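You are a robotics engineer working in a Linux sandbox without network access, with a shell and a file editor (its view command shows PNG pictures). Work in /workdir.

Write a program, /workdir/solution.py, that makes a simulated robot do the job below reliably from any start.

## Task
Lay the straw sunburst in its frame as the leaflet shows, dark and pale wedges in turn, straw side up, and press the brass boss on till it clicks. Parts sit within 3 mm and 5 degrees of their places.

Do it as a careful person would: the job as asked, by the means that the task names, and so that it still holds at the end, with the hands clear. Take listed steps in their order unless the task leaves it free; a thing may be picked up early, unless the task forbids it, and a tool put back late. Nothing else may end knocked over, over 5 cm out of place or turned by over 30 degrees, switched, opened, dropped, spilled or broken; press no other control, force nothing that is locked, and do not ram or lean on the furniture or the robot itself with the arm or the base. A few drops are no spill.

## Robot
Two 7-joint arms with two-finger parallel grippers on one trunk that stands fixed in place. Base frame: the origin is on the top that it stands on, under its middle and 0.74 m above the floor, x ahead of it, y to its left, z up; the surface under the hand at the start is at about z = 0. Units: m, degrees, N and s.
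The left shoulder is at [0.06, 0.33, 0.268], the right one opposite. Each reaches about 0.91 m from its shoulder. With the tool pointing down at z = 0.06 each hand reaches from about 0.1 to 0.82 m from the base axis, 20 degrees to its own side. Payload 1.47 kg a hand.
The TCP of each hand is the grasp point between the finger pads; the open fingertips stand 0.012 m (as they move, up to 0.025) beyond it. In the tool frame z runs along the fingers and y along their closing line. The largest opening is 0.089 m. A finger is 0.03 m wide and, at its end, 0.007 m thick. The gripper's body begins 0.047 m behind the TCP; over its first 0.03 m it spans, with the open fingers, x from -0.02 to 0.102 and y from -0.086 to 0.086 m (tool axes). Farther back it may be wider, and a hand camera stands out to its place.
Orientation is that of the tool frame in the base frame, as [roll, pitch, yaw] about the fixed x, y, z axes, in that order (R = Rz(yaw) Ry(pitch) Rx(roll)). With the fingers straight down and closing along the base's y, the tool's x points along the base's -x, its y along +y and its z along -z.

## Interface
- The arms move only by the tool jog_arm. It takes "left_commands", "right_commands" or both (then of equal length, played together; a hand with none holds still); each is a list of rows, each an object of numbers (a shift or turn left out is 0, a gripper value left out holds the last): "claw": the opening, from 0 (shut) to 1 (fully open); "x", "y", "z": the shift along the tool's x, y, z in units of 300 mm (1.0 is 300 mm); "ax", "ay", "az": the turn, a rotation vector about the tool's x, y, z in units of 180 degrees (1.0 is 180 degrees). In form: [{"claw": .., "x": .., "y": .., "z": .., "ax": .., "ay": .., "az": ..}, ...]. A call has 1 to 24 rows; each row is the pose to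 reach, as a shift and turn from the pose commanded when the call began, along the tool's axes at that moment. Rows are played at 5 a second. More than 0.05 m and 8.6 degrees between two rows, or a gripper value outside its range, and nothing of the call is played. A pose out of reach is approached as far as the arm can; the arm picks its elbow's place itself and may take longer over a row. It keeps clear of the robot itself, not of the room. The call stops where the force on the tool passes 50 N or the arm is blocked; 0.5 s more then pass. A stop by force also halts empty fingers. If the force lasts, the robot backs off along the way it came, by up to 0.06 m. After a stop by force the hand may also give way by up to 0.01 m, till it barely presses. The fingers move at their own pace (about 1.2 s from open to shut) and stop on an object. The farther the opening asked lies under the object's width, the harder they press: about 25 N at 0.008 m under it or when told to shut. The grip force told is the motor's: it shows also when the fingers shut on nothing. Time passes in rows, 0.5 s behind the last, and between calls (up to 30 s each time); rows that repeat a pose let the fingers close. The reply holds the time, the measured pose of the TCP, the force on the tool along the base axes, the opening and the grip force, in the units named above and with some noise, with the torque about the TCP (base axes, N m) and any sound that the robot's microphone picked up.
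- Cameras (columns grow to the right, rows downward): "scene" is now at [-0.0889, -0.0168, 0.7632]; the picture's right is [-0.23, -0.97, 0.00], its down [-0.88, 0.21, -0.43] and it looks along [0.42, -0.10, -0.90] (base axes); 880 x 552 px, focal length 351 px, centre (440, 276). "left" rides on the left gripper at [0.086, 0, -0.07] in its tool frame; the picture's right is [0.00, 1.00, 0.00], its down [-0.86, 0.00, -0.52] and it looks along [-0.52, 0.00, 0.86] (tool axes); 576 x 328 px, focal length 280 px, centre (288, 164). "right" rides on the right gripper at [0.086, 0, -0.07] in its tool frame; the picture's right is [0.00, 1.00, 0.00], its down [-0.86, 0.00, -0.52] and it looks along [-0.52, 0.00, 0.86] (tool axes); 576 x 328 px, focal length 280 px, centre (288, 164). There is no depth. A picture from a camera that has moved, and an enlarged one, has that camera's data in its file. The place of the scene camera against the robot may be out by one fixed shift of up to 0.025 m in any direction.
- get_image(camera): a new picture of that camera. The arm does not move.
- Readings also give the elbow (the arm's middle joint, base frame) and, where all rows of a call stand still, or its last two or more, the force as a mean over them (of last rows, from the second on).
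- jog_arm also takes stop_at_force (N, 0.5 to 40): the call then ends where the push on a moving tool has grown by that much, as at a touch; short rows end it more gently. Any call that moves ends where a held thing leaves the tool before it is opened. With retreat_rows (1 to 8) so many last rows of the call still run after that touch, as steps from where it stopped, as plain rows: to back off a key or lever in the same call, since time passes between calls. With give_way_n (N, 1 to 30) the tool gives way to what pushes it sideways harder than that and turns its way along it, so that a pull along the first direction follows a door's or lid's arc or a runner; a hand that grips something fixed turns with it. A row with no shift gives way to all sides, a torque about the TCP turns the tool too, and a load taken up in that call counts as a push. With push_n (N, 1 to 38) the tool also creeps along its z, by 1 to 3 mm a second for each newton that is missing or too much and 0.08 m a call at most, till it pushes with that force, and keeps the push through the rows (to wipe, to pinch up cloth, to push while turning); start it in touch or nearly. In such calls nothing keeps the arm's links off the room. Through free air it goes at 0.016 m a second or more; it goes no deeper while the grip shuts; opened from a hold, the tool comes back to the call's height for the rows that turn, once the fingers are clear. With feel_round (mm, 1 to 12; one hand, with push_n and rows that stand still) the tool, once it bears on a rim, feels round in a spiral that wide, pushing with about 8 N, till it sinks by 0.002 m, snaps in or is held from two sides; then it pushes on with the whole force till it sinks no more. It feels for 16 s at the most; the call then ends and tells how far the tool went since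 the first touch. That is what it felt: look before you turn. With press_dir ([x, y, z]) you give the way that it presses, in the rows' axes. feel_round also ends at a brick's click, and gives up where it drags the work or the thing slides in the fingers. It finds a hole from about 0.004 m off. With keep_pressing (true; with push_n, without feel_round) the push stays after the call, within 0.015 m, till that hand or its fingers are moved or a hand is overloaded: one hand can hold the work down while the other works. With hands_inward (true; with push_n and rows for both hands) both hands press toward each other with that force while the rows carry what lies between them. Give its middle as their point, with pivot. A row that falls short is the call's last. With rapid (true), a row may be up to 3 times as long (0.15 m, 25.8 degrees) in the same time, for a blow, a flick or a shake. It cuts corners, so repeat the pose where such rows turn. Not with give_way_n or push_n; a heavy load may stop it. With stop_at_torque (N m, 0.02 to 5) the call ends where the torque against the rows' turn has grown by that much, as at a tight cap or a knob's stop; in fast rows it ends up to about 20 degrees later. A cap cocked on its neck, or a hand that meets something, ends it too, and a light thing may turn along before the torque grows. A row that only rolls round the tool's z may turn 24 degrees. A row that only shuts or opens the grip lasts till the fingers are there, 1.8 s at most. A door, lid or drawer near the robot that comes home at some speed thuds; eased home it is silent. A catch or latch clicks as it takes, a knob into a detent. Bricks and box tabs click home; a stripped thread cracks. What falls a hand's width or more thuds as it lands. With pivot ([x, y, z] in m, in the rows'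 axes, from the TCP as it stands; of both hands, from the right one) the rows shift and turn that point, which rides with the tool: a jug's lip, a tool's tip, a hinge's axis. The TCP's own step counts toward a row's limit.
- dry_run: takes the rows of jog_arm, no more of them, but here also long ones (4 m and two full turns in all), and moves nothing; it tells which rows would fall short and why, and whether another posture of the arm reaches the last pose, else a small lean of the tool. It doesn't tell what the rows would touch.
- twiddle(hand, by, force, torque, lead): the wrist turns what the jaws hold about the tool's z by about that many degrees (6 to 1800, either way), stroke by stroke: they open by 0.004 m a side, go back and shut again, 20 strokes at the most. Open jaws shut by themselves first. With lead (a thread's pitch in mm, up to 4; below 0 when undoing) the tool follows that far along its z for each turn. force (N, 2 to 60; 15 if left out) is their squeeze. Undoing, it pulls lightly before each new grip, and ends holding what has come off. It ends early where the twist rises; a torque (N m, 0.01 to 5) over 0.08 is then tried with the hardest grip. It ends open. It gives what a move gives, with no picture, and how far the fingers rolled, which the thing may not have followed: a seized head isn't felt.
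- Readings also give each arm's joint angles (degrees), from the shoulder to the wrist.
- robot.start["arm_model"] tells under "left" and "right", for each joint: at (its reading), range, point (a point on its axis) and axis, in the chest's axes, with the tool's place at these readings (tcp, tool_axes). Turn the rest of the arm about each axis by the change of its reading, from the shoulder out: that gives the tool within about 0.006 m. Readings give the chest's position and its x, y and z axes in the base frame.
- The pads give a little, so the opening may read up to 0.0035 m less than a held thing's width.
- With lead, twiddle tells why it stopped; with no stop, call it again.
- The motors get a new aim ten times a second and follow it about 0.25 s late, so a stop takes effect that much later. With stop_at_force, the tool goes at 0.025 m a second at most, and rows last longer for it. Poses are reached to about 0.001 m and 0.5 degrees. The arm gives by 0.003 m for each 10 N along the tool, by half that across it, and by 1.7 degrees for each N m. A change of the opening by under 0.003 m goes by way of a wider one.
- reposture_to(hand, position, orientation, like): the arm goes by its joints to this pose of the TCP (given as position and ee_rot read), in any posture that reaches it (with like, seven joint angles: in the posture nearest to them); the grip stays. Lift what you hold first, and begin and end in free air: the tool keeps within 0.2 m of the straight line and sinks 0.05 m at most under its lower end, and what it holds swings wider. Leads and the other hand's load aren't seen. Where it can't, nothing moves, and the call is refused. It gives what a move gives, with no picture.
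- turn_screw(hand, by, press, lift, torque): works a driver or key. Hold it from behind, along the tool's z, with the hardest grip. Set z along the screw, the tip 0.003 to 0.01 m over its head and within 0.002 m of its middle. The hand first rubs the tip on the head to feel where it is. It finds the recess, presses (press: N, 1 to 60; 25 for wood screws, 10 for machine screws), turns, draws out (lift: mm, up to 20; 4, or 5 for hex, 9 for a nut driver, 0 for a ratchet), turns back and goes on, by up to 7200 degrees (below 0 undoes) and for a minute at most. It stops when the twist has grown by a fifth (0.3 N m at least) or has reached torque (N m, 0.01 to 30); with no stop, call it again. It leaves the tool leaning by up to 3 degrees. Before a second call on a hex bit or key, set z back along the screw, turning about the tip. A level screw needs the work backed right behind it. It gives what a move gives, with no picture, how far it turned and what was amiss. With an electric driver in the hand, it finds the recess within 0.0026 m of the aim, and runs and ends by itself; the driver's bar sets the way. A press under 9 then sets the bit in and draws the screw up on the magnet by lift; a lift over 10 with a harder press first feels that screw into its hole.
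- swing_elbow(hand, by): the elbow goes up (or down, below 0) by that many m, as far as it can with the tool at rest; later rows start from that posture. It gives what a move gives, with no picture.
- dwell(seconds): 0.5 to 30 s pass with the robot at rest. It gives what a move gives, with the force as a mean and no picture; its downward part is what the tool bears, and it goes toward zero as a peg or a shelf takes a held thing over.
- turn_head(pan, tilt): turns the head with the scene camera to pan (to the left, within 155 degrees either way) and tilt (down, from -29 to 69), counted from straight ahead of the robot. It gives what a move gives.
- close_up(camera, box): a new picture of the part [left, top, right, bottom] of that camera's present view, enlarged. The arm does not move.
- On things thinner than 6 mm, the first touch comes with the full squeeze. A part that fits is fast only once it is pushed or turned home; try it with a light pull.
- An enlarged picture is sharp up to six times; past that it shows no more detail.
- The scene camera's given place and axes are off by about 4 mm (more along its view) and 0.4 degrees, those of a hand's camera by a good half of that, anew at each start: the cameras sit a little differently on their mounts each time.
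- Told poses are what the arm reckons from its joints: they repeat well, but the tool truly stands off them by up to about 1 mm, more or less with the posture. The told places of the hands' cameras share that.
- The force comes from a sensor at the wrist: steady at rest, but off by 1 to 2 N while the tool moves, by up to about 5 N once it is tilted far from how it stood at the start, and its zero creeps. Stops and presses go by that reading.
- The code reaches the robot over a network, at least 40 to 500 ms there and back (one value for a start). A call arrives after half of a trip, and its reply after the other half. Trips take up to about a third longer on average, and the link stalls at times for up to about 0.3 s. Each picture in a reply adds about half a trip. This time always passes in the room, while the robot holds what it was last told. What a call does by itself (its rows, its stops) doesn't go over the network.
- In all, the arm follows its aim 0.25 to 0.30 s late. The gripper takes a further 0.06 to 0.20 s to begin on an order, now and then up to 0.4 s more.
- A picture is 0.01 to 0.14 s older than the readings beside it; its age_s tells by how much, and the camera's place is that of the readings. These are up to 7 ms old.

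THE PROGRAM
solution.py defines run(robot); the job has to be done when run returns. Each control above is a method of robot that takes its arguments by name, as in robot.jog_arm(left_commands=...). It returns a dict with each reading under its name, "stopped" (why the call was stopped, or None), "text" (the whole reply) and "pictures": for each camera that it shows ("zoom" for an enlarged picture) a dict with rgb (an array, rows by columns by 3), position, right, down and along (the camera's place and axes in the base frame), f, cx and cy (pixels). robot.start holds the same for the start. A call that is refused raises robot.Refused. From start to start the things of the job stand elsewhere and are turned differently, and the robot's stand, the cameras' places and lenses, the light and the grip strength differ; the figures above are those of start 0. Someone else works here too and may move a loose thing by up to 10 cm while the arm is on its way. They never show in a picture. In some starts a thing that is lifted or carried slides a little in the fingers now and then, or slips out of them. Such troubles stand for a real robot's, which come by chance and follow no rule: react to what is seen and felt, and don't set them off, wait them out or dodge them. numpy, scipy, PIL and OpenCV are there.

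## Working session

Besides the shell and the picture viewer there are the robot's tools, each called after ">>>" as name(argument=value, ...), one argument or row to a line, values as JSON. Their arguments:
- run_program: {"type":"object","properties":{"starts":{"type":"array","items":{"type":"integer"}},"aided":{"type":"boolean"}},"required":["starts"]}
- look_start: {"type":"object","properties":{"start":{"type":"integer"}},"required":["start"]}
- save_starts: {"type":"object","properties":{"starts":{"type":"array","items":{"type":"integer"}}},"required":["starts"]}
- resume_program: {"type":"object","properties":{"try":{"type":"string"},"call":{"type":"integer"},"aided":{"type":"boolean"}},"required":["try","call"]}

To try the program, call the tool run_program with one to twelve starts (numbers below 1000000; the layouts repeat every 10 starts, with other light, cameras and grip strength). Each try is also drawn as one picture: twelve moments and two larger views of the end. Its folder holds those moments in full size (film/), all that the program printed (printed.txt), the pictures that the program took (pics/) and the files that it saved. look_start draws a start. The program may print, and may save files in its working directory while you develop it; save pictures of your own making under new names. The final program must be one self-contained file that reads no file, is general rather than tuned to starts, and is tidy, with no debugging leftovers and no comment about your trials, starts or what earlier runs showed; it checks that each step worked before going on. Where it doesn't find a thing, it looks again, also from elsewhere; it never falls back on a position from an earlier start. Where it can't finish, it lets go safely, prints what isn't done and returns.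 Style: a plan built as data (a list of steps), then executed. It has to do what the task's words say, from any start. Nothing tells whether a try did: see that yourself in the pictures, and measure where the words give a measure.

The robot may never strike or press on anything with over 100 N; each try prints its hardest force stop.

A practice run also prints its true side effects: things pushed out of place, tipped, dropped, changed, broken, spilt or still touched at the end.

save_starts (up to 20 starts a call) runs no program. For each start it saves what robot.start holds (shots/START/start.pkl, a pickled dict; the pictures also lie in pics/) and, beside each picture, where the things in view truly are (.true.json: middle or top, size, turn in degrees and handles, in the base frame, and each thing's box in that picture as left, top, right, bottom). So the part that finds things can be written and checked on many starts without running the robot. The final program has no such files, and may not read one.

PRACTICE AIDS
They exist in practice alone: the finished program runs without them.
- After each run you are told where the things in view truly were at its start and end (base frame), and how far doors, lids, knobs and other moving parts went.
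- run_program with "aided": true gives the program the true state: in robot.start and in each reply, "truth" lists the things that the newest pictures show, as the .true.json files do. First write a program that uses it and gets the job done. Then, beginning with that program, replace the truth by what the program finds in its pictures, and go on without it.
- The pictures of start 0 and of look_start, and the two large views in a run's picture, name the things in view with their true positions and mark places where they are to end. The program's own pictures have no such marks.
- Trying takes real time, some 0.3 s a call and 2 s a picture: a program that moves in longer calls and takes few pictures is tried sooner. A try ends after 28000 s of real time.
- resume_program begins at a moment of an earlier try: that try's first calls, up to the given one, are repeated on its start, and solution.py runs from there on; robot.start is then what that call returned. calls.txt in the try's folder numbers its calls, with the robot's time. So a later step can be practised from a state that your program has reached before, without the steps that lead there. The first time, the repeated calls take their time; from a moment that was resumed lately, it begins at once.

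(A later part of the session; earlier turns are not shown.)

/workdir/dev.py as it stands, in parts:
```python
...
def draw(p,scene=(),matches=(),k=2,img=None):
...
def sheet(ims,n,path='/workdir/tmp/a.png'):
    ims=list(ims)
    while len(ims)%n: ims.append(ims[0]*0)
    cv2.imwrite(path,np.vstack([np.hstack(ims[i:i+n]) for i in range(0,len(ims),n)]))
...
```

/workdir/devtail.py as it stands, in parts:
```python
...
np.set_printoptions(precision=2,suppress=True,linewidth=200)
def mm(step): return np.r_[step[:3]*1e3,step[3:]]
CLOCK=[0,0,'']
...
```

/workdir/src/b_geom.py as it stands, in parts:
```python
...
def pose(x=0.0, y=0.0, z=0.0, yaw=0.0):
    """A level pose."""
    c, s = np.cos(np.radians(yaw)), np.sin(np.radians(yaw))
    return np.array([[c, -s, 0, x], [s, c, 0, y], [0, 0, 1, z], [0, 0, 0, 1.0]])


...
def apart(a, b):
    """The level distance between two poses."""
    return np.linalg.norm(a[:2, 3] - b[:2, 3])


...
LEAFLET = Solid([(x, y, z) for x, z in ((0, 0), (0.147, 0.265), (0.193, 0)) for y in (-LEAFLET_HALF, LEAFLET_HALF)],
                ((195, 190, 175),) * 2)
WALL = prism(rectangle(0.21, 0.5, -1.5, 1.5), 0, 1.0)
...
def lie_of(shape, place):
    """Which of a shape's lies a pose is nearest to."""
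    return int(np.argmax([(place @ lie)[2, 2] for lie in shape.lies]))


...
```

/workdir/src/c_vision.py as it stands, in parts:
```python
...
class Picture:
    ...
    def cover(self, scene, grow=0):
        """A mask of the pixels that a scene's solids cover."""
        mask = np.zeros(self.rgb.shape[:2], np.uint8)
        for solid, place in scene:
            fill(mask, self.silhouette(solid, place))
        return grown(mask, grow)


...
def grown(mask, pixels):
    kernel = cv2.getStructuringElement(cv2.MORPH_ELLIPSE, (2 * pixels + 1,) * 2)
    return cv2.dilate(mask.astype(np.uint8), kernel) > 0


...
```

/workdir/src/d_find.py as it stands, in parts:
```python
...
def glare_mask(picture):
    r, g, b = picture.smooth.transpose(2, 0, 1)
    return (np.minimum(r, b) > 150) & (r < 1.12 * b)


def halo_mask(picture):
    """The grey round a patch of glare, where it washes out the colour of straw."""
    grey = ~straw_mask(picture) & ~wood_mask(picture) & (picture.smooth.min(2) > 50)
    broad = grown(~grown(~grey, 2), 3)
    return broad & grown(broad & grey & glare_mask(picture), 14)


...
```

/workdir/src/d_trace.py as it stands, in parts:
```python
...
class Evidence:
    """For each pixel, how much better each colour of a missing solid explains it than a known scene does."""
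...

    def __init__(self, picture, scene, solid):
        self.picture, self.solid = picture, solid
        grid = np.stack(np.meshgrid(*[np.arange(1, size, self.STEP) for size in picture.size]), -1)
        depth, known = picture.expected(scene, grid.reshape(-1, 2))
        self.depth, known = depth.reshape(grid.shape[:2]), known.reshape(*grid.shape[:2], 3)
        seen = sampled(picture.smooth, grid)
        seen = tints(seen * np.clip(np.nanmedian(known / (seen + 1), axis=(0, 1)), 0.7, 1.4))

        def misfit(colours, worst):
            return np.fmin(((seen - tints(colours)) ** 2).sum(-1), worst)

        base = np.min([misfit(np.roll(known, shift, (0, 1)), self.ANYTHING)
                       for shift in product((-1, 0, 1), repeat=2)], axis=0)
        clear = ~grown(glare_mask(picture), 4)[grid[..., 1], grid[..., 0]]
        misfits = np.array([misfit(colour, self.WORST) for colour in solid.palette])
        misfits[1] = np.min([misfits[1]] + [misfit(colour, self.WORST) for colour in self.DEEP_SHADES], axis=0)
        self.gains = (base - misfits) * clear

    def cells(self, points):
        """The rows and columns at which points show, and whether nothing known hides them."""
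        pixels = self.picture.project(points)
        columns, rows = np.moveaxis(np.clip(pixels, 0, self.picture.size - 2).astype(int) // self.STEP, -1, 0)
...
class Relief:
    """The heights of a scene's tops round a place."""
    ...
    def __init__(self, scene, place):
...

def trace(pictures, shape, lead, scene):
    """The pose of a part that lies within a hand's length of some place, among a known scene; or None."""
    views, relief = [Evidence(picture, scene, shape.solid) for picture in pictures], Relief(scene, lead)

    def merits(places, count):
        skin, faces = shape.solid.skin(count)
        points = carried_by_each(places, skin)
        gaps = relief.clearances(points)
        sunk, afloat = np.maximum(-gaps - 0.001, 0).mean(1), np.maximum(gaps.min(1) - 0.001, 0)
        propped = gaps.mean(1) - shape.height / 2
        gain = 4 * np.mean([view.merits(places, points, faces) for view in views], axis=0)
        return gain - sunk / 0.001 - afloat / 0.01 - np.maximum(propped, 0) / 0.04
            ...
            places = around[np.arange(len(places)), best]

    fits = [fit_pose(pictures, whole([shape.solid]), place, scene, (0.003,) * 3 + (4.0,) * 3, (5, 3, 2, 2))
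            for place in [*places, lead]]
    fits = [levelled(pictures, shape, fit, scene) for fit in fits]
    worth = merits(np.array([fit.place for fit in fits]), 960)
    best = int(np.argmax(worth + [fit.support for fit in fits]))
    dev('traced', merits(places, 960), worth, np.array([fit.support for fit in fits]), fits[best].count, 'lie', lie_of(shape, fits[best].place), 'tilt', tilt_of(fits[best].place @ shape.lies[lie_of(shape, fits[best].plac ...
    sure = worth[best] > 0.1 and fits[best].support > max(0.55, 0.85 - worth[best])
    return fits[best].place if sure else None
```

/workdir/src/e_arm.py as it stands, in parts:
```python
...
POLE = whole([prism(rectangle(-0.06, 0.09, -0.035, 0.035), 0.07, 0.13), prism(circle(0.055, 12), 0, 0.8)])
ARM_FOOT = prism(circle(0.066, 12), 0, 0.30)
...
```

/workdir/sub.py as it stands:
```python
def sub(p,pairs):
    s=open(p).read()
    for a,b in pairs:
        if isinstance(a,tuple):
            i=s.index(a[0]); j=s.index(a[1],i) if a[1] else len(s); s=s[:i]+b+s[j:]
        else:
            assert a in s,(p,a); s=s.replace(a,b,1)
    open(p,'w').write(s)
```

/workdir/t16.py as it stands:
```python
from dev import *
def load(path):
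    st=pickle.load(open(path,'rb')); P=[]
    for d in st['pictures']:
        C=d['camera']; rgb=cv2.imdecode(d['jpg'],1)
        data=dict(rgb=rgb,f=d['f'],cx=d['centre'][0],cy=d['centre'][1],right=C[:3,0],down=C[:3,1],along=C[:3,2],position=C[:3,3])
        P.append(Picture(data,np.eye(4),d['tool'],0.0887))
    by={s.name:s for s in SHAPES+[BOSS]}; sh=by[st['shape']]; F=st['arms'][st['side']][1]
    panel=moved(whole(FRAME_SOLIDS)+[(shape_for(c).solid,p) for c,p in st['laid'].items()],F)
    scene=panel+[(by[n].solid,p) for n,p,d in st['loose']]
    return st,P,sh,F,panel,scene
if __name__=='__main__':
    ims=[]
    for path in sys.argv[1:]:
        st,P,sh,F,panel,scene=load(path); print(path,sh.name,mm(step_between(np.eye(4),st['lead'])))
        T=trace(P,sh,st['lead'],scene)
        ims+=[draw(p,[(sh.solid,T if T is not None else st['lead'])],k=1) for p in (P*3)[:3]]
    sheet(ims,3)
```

View /workdir/tmp/a.png

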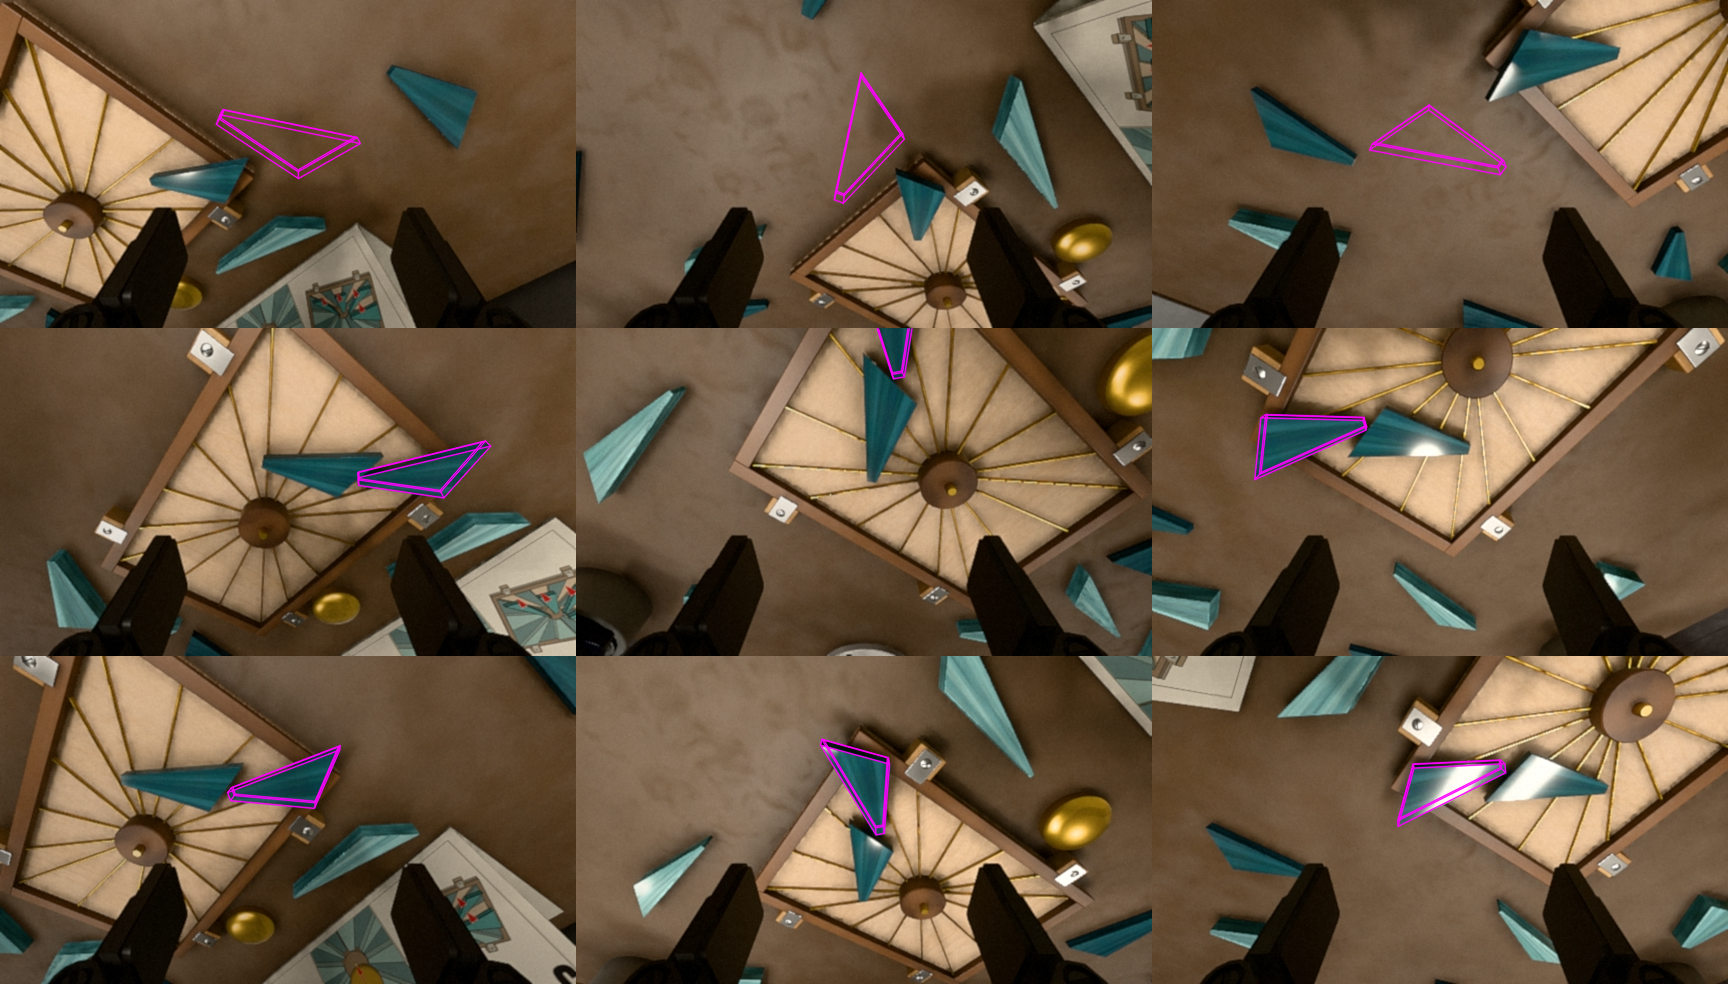

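```bash
cd /workdir && for s in 100 105 106 112 118; do echo == $s; grep -E 'fallen|traced|case|INJECTED' runs/024_start$s/log.txt | cut -c1-200 | sed -E 's/^\[[0-9]+s #[0-9]+ w[0-9]+\] //' | awk '/^INJ/{w=$3} /^fallen/{f=$0; sub(/.*\] \[/,"",f)} /^case/{c=$0} /^traced/{t=$0; sub(/^traced \[[^]]*\] /,"",t); print c, w, "| lead", f, "|", t; w="";f=""}' | tr -s ' ' | head -14; done
```

```text
== 100
case 1 dark wedge 1 False | lead 251.27 -6.94 42.31] | [-0.07 -0.08 -0.24 -0.22 -9.08] [0. 0. 0.06 0. 0.1 ] 0 lie 0 tilt 13.44 [ 307.17 -208.1 15.31] 55.76
case 2 dark wedge 1 | lead | [ 0.29 0.29 0.29 0.32 -14.81] [0.78 0.77 0.8 0.8 0.08] 192 lie 0 tilt 0.84 [238.03 -89.23 17.81] -155.86
case 3 pale wedge 0 False | lead 299.89 -319.73 41.68] | [ 2.14 2.14 2.14 2.15 -8.54] [0.97 0.97 0.98 0.97 0.04] 257 lie 0 tilt 0.83 [ 340.61 -249.2 17.6 ] -16.41
case 4 pale wedge 0 False | lead 350.12 -194.38 42.03] | [ 2.13 2.13 2.13 2.13 -6.97] [0.93 0.93 0.93 0.93 0.06] 286 lie 0 tilt 9.32 [ 365.57 -138.16 13.52] -0.9
case 5 pale wedge 4 | lead 378.35 274.59 21.13] | [ 1.94 1.94 1.94 1.94 -0.36] [0.95 0.95 0.95 0.95 0.3 ] 442 lie 0 tilt 0.0 [374.24 277.89 -0. ] -175.65
case 6 pale wedge 4 True | lead 266.96 -351.01 66.43] | [ 0.73 0.73 0.73 0.73 -12.12] [0.8 0.8 0.8 0.8 0.01] 267 lie 2 tilt 16.72 [ 288.84 -300.07 35.2 ] 63.12
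case 7 pale wedge 4 | lead | [1.38 1.38 1.38 1.38 1.38] [0.85 0.85 0.85 0.85 0.85] 252 lie 2 tilt 0.0 [ 370.9 -402.38 17.62] 102.46
case 8 pale wedge 4 False | lead 329.4 44.51 41.91] | [ 2.47 2.47 2.47 2.47 -5.35] [1. 1. 1. 1. 0.08] 428 lie 0 tilt 16.32 [309.31 27.61 9.85] 58.64
== 105
case 1 dark wedge 1 True | lead 472.23 -7.27 70.57] | [ 1.11 1.15 1.15 1.15 -13.12] [0.46 0.32 0.33 0.36 0.11] 76 lie 1 tilt 34.6 [583.51 58.33 14.18] 83.44
case 2 dark wedge 1 False | lead 372.74 -270.27 41.72] | [ 0.88 0.9 0.9 0.9 -11.1 ] [0.74 0.73 0.74 0.73 0.02] 208 lie 0 tilt 0.94 [ 405.2 -199.79 10.94] 38.63
case 3 dark wedge 7 | lead 312.26 -44.54 41.67] | [ 0.74 0.74 0.74 0.1 -9.9 ] [0.98 0.98 0.98 0.46 0.05] 302 lie 0 tilt 0.0 [320.39 2.85 -0. ] 160.31
case 4 dark wedge 7 False | lead 317.92 -10.31 42.44] | [ 0.59 0.13 -0.04 0.11 -8.51] [0.92 0.58 0.5 0.44 0.14] 264 lie 0 tilt 1.96 [303.98 -28.66 -2.05] 167.13
case 5 dark wedge 1 | lead | [ 0.69 0.71 0.73 0.74 -14.87] [0.27 0.25 0.24 0.21 0.03] 19 lie 3 tilt 11.73 [ 458.92 -364.19 12.75] 17.61
case 6 dark wedge 1 | lead | [ 1.77 1.76 1.77 1.79 -7.39] [0.55 0.55 0.55 0.45 0. ] 175 lie 0 tilt 2.63 [ 231.18 -640.41 -1.75] 35.28
case 7 dark wedge 1 | lead | [1.95 1.95 1.94 1.94 1.49] [0.18 0.17 0.18 0.16 0.41] 51 lie 0 tilt 0.0 [ 229.42 -648.13 -0. ] 28.5
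case 8 dark wedge 1 | lead | [ 0.68 0.69 0.66 0.59 -15.06] [0.26 0.25 0.3 0.24 0.1 ] 27 lie 3 tilt 14.22 [ 456.78 -362.7 13.81] 17.9
case 9 dark wedge 1 | lead | [ 2. 2. 2. 2.01 -6.06] [0.45 0.45 0.45 0.45 0.06] 133 lie 0 tilt 0.0 [ 230.94 -640.02 -0. ] 35.65
case 10 dark wedge 1 | lead | [ 0.02 0.02 0.02 -0.79 -7.49] [0. 0. 0. 0.44 0. ] 0 lie 3 tilt 29.98 [ 633.39 -635.41 13.77] -51.41
case 11 dark wedge 1 | lead | [ 0.25 0.08 0.02 0.02 -6.79] [0.1 0.16 0.18 0.27 0. ] 8 lie 1 tilt 34.61 [ 74.39 -362.34 13.93] -169.2
case 12 dark wedge 1 | lead | [ 1.67 1.65 1.67 1.67 -7.68] [0.47 0.48 0.47 0.47 0.01] 148 lie 0 tilt 0.0 [ 468.88 -376.67 -0. ] 158.45
case 13 dark wedge 1 | lead | [ 0.57 0.11 0.09 0.07 -7.23] [0.22 0.2 0.21 0.1 0. ] 19 lie 1 tilt 50.44 [ 71.18 -283.85 18.9 ] -0.37
case 14 dark wedge 1 | lead | [ 0.62 0.91 0.55 0.56 -5.17] [0.43 0.27 0.4 0.4 0.04] 38 lie 1 tilt 27.22 [ 595.6 -151.33 13.4 ] -70.72
== 106
case 1 dark wedge 5 False | lead 263.9 -110.24 42.08] | [ 1.13 1.13 1.12 1.12 -8.6 ] [0.74 0.74 0.74 0.74 0.03] 323 lie 0 tilt 10.65 [ 309.05 -176.73 27.95] -23.18
case 2 dark wedge 3 False | lead 320.89 -199.46 41.2 ] | [ 1.66 1.65 1.67 1.66 -9.04] [0.87 0.87 0.86 0.86 0.12] 272 lie 0 tilt 0.66 [ 310.6 -279.61 8.3 ] -112.56
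case 3 dark wedge 7 | lead | [ 0.45 0.45 0.45 0.45 -7.36] [0.97 0.97 0.97 0.97 0. ] 243 lie 0 tilt 0.0 [409.88 140.65 0. ] -12.88
case 4 dark wedge 7 False | lead 345.95 -13.7 41.71] | [ 1.07 1.06 1.05 1.05 -10.07] [0.76 0.73 0.75 0.75 0.02] 207 lie 0 tilt 18.26 [320.34 -88.5 14.71] 132.2
case 5 dark wedge 5 True | lead 460.16 -444.39 68.19] | [ 1.71 1.71 1.71 1.71 -12.71] [0.97 0.97 0.97 0.97 0.08] 378 lie 0 tilt 0.0 [ 432.95 -376.64 -0. ] -13.67
case 6 pale wedge 4 | lead 334.94 -610.33 20.95] | [ 2.66 2.66 2.66 2.66 -2.44] [0.95 0.95 0.95 0.95 0.19] 380 lie 0 tilt 0.0 [ 335.9 -597.51 -0. ] 4.68
case 7 pale wedge 4 False | lead 439.16 40.2 41.94] | [ 0.89 0.89 0.89 0.89 -8.26] [0.88 0.88 0.88 0.88 0.07] 357 lie 0 tilt 2.03 [395.04 -20.56 17.84] 67.42
case 8 pale wedge 6 False | lead 405.63 -23.29 42.1 ] | [ 2.24 2.24 2.24 2.24 -8.72] [0.79 0.79 0.79 0.79 0.07] 258 lie 2 tilt 0.0 [390.84 -30.12 8.61] 174.87
case 9 pale wedge 6 | lead | [2.34 2.34 2.34 2.34 2.34] [0.82 0.82 0.82 0.82 0.82] 239 lie 2 tilt 0.0 [358.06 31.75 8.61] 165.79
case 10 pale wedge 2 False | lead 295.06 -93.9 42.11] | [ 0.66 0.66 0.66 0.66 -4.93] [0.85 0.85 0.85 0.85 0.06] 220 lie 0 tilt 0.88 [ 288.03 -174.4 26.08] -114.28
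== 112
case 1 dark wedge 7 False | lead 442.76 -94. 42.62] | [ 0.23 0.23 0.21 0.19 -8.13] [0.84 0.85 0.84 0.17 0.1 ] 208 lie 0 tilt 4.19 [ 425.89 -175.01 16.77] -38.87
case 2 dark wedge 7 False | lead 417.4 -200.26 42.59] | [ 1.64 1.68 1.66 1.65 -7.17] [0.87 0.9 0.89 0.87 0.12] 284 lie 0 tilt 3.06 [ 409.13 -228.9 9.31] -35.66
case 3 dark wedge 7 True | lead 405.33 -235.29 60.95] | [-0.02 -0.04 -0.03 -0.03 -8.33] [0.78 0.76 0.77 0.78 0.2 ] 300 lie 0 tilt 2.2 [ 385.73 -242.68 11.86] -17.67
case 4 dark wedge 7 True | lead 446.55 -329.09 67.85] | [ 1.17 1.17 0.92 0.93 -11.4 ] [0.4 0.4 0.6 0.6 0.03] 56 lie 1 tilt 33.64 [ 595.14 -352.13 13.64] 77.63
case 5 dark wedge 7 | lead | [ 1.46 1.47 1.46 1.45 -14.18] [0.67 0.65 0.67 0.65 0. ] 194 lie 0 tilt 0.38 [ 384.97 -242.89 11.52] -17.48
case 6 dark wedge 7 False | lead 391.35 -238.32 42.19] | [ 1.86 1.85 1.86 1.84 -7.41] [0.84 0.83 0.83 0.83 0.13] 295 lie 0 tilt 9.12 [ 400.99 -235.63 11.57] -41.29
case 7 dark wedge 5 False | lead 275.55 14.32 41.68] | [ 0.62 0.63 0.62 0.62 -11.28] [0.72 0.74 0.73 0.73 0.06] 292 lie 0 tilt 7.44 [302.13 -62.78 16.21] -86.65
== 118
case 1 dark wedge 3 True | lead 383.18 -309.77 58.18] | [ 2.65 2.65 2.65 2.65 -11.67] [1. 1. 1. 1. 0.05] 377 lie 1 tilt 0.0 [ 381.34 -312.75 10. ] -7.82
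case 2 dark wedge 3 | lead | [2.68 2.68 2.68 2.68 2.68] [1. 1. 1. 1. 1.] 380 lie 1 tilt 0.0 [ 381.84 -339.68 10. ] -13.18
case 3 pale wedge 2 False | lead 497.64 -259.73 42.08] | [ 0.64 0.65 0.7 0.68 -8.96] [0.35 0.35 0.35 0.33 0.01] 71 lie 1 tilt 26.2 [ 588.28 -222.11 18.35] -82.14
case 4 pale wedge 2 | lead 227.72 244.98 42.71] | [ 1.32 1.32 1.32 1.32 -9.57] [0.92 0.92 0.92 0.92 0.05] 433 lie 0 tilt 0.0 [231.3 232.21 -0. ] -58.83
case 5 pale wedge 0 False | lead 471.63 -371.63 41.58] | [ 1.86 1.86 1.87 1.86 -10.94] [0.98 0.98 0.98 0.98 0.01] 269 lie 0 tilt 0.0 [ 461.86 -309.34 -0. ] -22.97
case 6 pale wedge 6 False | lead 247.27 -144.35 42.01] | [ 1.07 1.08 1.07 1.08 -8.37] [0.69 0.69 0.69 0.69 0.04] 271 lie 2 tilt 0.14 [ 294.67 -168.5 27.18] -73.23
case 7 pale wedge 0 False | lead 316. -32.92 41.35] | [ 1.9 1.9 1.9 1.9 -3.39] [0.98 0.99 0.99 0.98 0.11] 194 lie 0 tilt 18.08 [ 293.29 -124.4 17.11] 171.34
```

```bash
cd /workdir && export OMP_NUM_THREADS=1 && python t16.py runs/024_start100/case_01.pkl runs/024_start100/case_02.pkl runs/024_start112/case_03.pkl runs/024_start105/case_01.pkl | cut -c1-100; ls runs/*/case_*.pkl | wc -l
```

```text
runs/024_start100/case_01.pkl dark wedge 1 [ 251.27   -6.94   42.31    0.14    0.03 -158.94]
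traced [-0.07 -0.06 -0.08 -0.11] [-0.07 -0.06 -0.08 -0.11 -9.08] [0.  0.  0.  0.  0.1] 0 lie 0 tilt 
runs/024_start100/case_02.pkl dark wedge 1 [ 299.92 -140.3     0.      0.      0.     -0.12]
traced [0.34 0.34 0.34 0.31] [  0.29   0.29   0.29   0.31 -14.81] [0.78 0.78 0.77 0.8  0.08] 192 lie
runs/024_start112/case_03.pkl dark wedge 7 [ 405.33 -235.29   60.95  -37.63    9.85  -28.68]
traced [0.18 0.18 0.16 0.16] [-0.02 -0.04 -0.03 -0.03 -8.33] [0.78 0.76 0.77 0.78 0.2 ] 300 lie 0 ti
runs/024_start105/case_01.pkl dark wedge 1 [472.23  -7.27  70.57 -39.24   2.74  -8.5 ]
traced [1.19 1.21 1.19 1.2 ] [  1.11   1.15   1.15   1.15 -13.12] [0.46 0.32 0.33 0.36 0.11] 76 lie 
102
```

View /workdir/tmp/a.png

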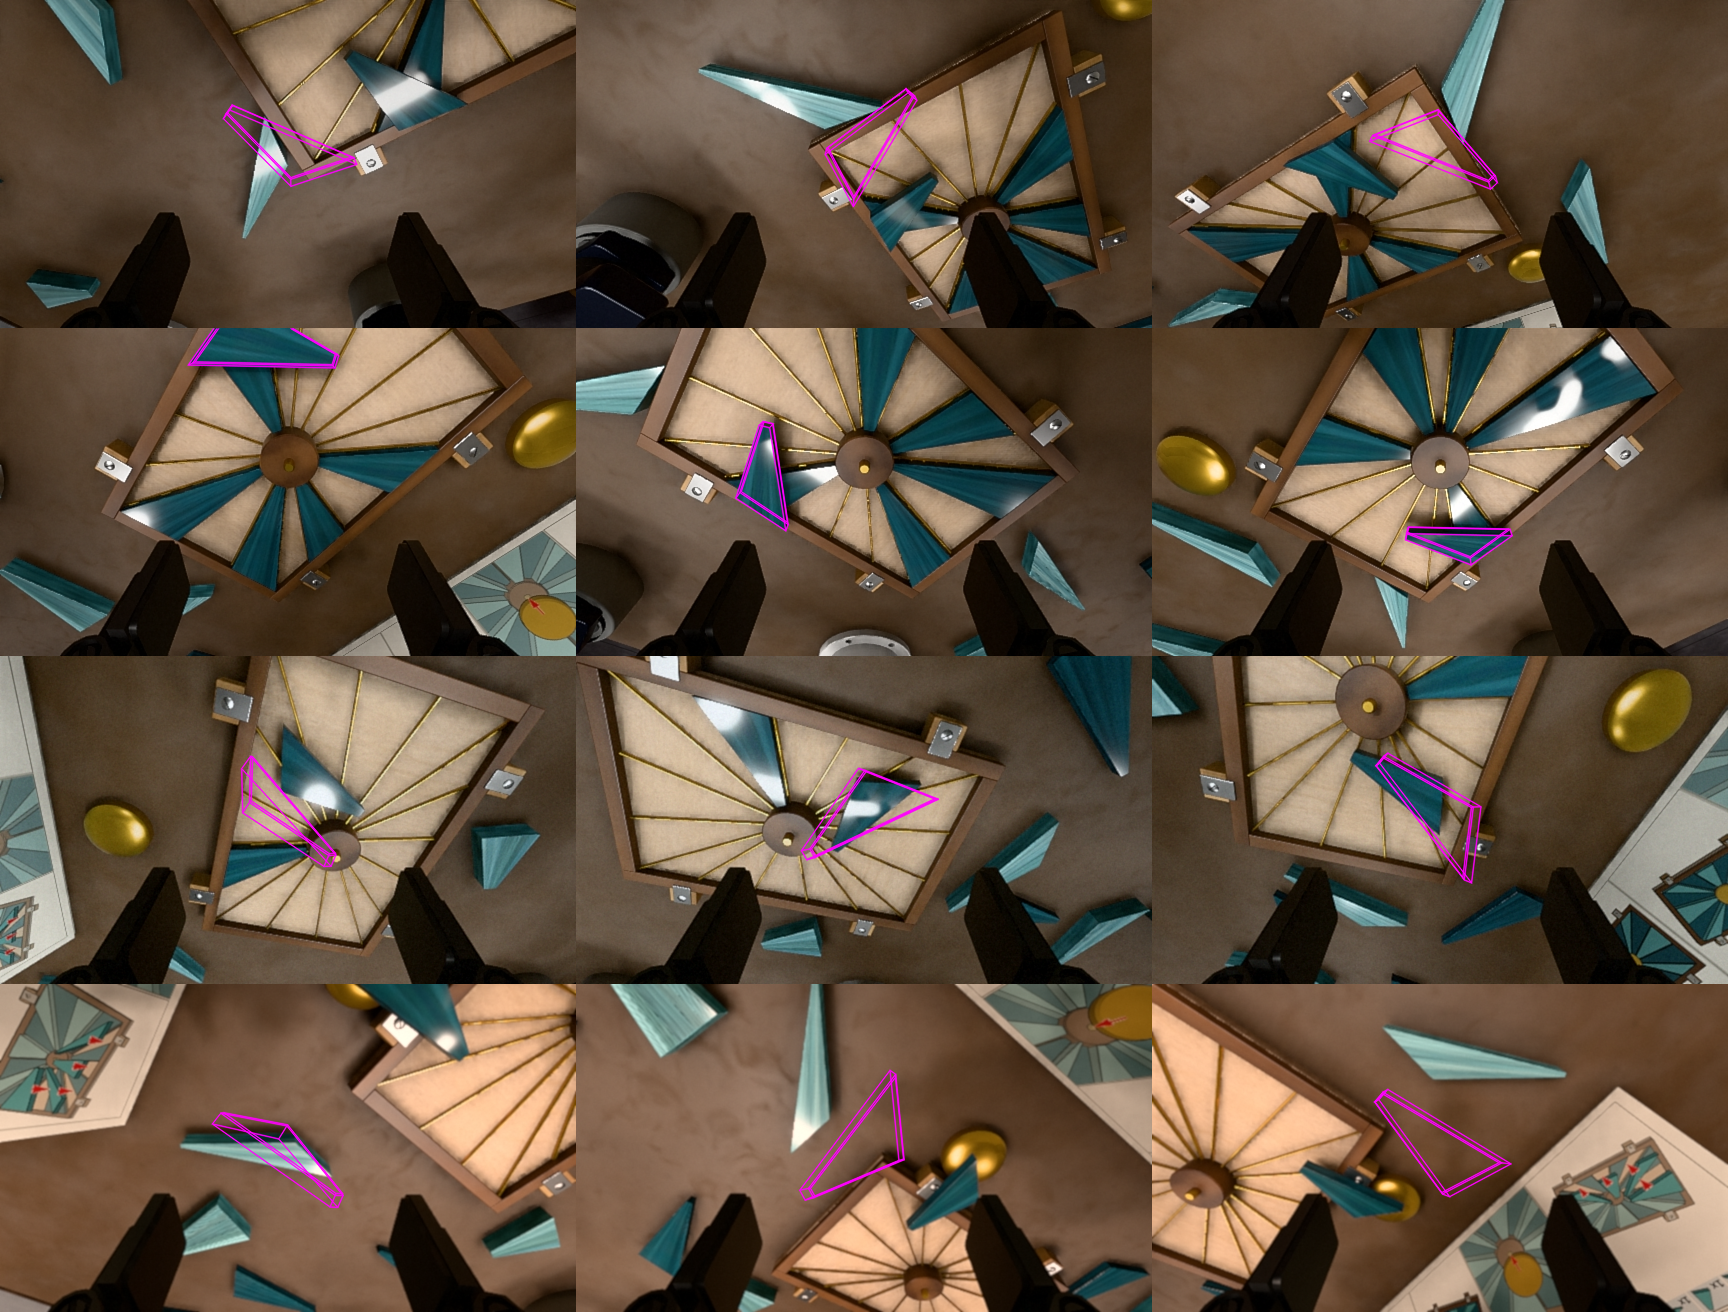

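```bash
cd /workdir && export OMP_NUM_THREADS=1 && cp -r src tmp/src_024 && cat > tmp/e.py <<'EOF'
from sub import sub
sub('src/d_trace.py',[('''    def __init__(self, picture, scene, solid):
''','''    def __init__(self, picture, solid, scene, ignore):
'''),('''        clear = ~grown(glare_mask(picture), 4)[grid[..., 1], grid[..., 0]]
        misfits = np.array([misfit(colour, self.WORST) for colour in solid.palette])
        misfits[1] = np.min([misfits[1]] + [misfit(colour, self.WORST) for colour in self.DEEP_SHADES], axis=0)
        self.gains = (base - misfits) * clear
''','''        misfits = np.array([misfit(colour, self.WORST) for colour in solid.palette])
        sheens = [solid.palette[0] + share * (255 - solid.palette[0]) for share in (0.1, 0.2, 0.35)]
        misfits[0] = np.min([misfits[0]] + [misfit(colour, self.WORST) + 1.5 for colour in sheens], axis=0)
        misfits[1] = np.min([misfits[1]] + [misfit(colour, self.WORST) for colour in self.DEEP_SHADES], axis=0)
        blind = grown(glare_mask(picture), 4) | halo_mask(picture) | picture.cover(ignore, 6)
        self.gains = (base - misfits) * ~blind[grid[..., 1], grid[..., 0]]
'''),('''def trace(pictures, shape, lead, scene):
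    """The pose of a part that lies within a hand's length of some place, among a known scene; or None."""
    views, relief = [Evidence(picture, scene, shape.solid) for picture in pictures], Relief(scene, lead)
''','''def trace(pictures, shape, lead, scene, ignore):
    """The likeliest pose of a part within a hand's length of some place, among a known scene; and whether it is sure."""
    views, relief = [Evidence(picture, shape.solid, scene, ignore) for picture in pictures], Relief(scene, lead)
'''),('''    sure = worth[best] > 0.1 and fits[best].support > max(0.55, 0.85 - worth[best])
    return fits[best].place if sure else None
''','''    LAST[:] = worth[best], fits[best].support, fits[best].count  # DEV
    return fits[best].place, worth[best] > 0.1 and fits[best].support > max(0.62, 0.85 - worth[best])
''')])
EOF
PYTHONPATH=. python tmp/e.py; sed -i 's/^def mm(step)/LAST=[]\ndef mm(step)/' dev.py devtail.py; cat > t26.py <<'EOF'
import dev as D
from t16 import *
D.dev=lambda *a: None
paths=sorted(glob.glob('runs/*/case_*.pkl'))[int(sys.argv[1])::2] if sys.argv[1].isdigit() else sys.argv[1:]
for path in paths:
    st,P,sh,F,panel,scene=load(path); L=st['leaflet']
    if not all(k in st for k in ('leaflet',)): continue
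    ign=POLE+[(ARM_FOOT,pose(.06,y)) for y in (.33,-.33)]+[(LEAFLET,L),(WALL,pose(*L[:2,3]))]
    t=time.time(); T,sure=trace(P,sh,st['lead'],scene,ign)
    print(path[5:-4].replace('start','s').replace('/case',''),sh.name.split()[-1],'SURE' if sure else '----',np.round(D.LAST,2),(T[:3,3]*1e3).round(),'lie',lie_of(sh,T),'off',round(apart(T,st['lead'])*1e3),flush=True)
EOF
(python t26.py 0 > tmp/o1.txt & python t26.py 1 > tmp/o2.txt; wait); sort tmp/o1.txt tmp/o2.txt > tmp/tr1.txt; grep -c SURE tmp/tr1.txt; grep -v SURE tmp/tr1.txt
```

```text
89
024_s105_06 1 ---- [0. 0. 0.] [ 288. -420.   10.] lie 1 off 218
024_s105_07 1 ---- [  2.39   0.47 140.  ] [ 237. -648.   -0.] lie 0 off 9
024_s105_09 1 ---- [0. 0. 0.] [ 284. -404.   10.] lie 1 off 232
024_s105_10 1 ---- [0.04 0.   0.  ] [ 605. -468.   17.] lie 2 off 197
024_s105_11 1 ---- [-0.  0.  0.] [  72. -508.    0.] lie 0 off 155
024_s105_12 1 ---- [0. 0. 0.] [ 301. -562.   10.] lie 1 off 228
024_s105_13 1 ---- [-0.13  0.68 36.  ] [ 291. -292.   18.] lie 0 off 177
024_s105_15 1 ---- [-0.11  0.25  1.  ] [189. -52.  27.] lie 1 off 192
024_s105_16 1 ---- [-0.    0.12 25.  ] [617.  19.   0.] lie 0 off 182
024_s105_17 1 ---- [0.78 0.   0.  ] [275. 481.  13.] lie 1 off 126
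024_s105_18 1 ---- [-0.  0.  0.] [319. 530.   0.] lie 0 off 220
024_s112_04 7 ---- [  1.69   0.6  131.  ] [ 418. -256.   20.] lie 0 off 78
024_s118_03 2 ---- [  0.07   0.79 197.  ] [ 483. -177.   19.] lie 3 off 84
```

```bash
cd /workdir && export OMP_NUM_THREADS=1 && grep SURE tmp/tr1.txt | tr -d '[]' | awk '$5<0.76 || $4<0.5 || $NF>105' ; cat > t27.py <<'EOF'
from t16 import *
ims=[]
for path in sys.argv[1:]:
    st,P,sh,F,panel,scene=load(path); L=st['leaflet']
    ign=POLE+[(ARM_FOOT,pose(.06,y)) for y in (.33,-.33)]+[(LEAFLET,L),(WALL,pose(*L[:2,3]))]
    T,sure=trace(P,sh,st['lead'],scene,ign)
    ims+=[draw(p,[(sh.solid,T)],k=.9) for p in (P*3)[:3]]
sheet(ims,3)
EOF
python t27.py runs/024_start112/case_04.pkl runs/024_start118/case_03.pkl runs/024_start105/case_01.pkl runs/024_start105/case_14.pkl | cut -c1-150
```

```text
017_s2_02 5 SURE   0.98   0.79 219.   310. -91.  15. lie 0 off 130
017_s5_01 1 SURE   1.49   0.93 174.   371. -80.  12. lie 0 off 128
021_s8_04 2 SURE   0.61   1.   172.   257. 196.  -0. lie 0 off 123
021_s8_05 6 SURE   0.41   0.99 310.   291. -69.   9. lie 0 off 0
024_s105_01 1 SURE   0.83   0.97 191.    457. -114.   18. lie 0 off 108
024_s105_02 1 SURE   1.75   0.74 208.    405. -200.   11. lie 0 off 78
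024_s105_05 1 SURE   0.89   0.88 149.    467. -113.   18. lie 0 off 141
024_s105_08 1 SURE   0.82   0.87 148.    467. -113.   18. lie 0 off 141
024_s106_01 5 SURE   1.46   0.74 324.    309. -177.   28. lie 0 off 80
024_s112_05 7 SURE   1.72   0.66 192.    385. -243.   11. lie 0 off 64
024_s112_07 5 SURE   1.31   0.73 286.   302. -63.  16. lie 0 off 82
024_s118_06 6 SURE   1.07   0.69 271.    295. -168.   27. lie 2 off 53
traced [1.81 1.81 1.81 1.8 ] [  1.69   1.69   1.69   1.69 -11.34] [0.6  0.6  0.58 0.6  0.03] 131 lie 0 tilt 4.28 [ 418.21 -256.01   20.46] -12.99
traced [0.13 0.14 0.12 0.13] [ 0.09  0.06  0.08  0.07 -8.94] [0.63 0.79 0.63 0.79 0.01] 197 lie 3 tilt 10.74 [ 482.52 -177.37   19.04] 53.75
traced [0.97 0.97 0.97 0.97] [  0.81   0.82   0.83   0.82 -13.06] [0.97 0.97 0.97 0.97 0.11] 191 lie 0 tilt 6.22 [ 457.13 -113.76   17.94] -6.12
traced [1.53 1.51 1.5  1.48] [ 1.36  1.36  1.36  1.36 -7.65] [0.86 0.86 0.86 0.86 0.05] 279 lie 0 tilt 12.59 [ 466.72 -112.63   17.53] -19.38
```

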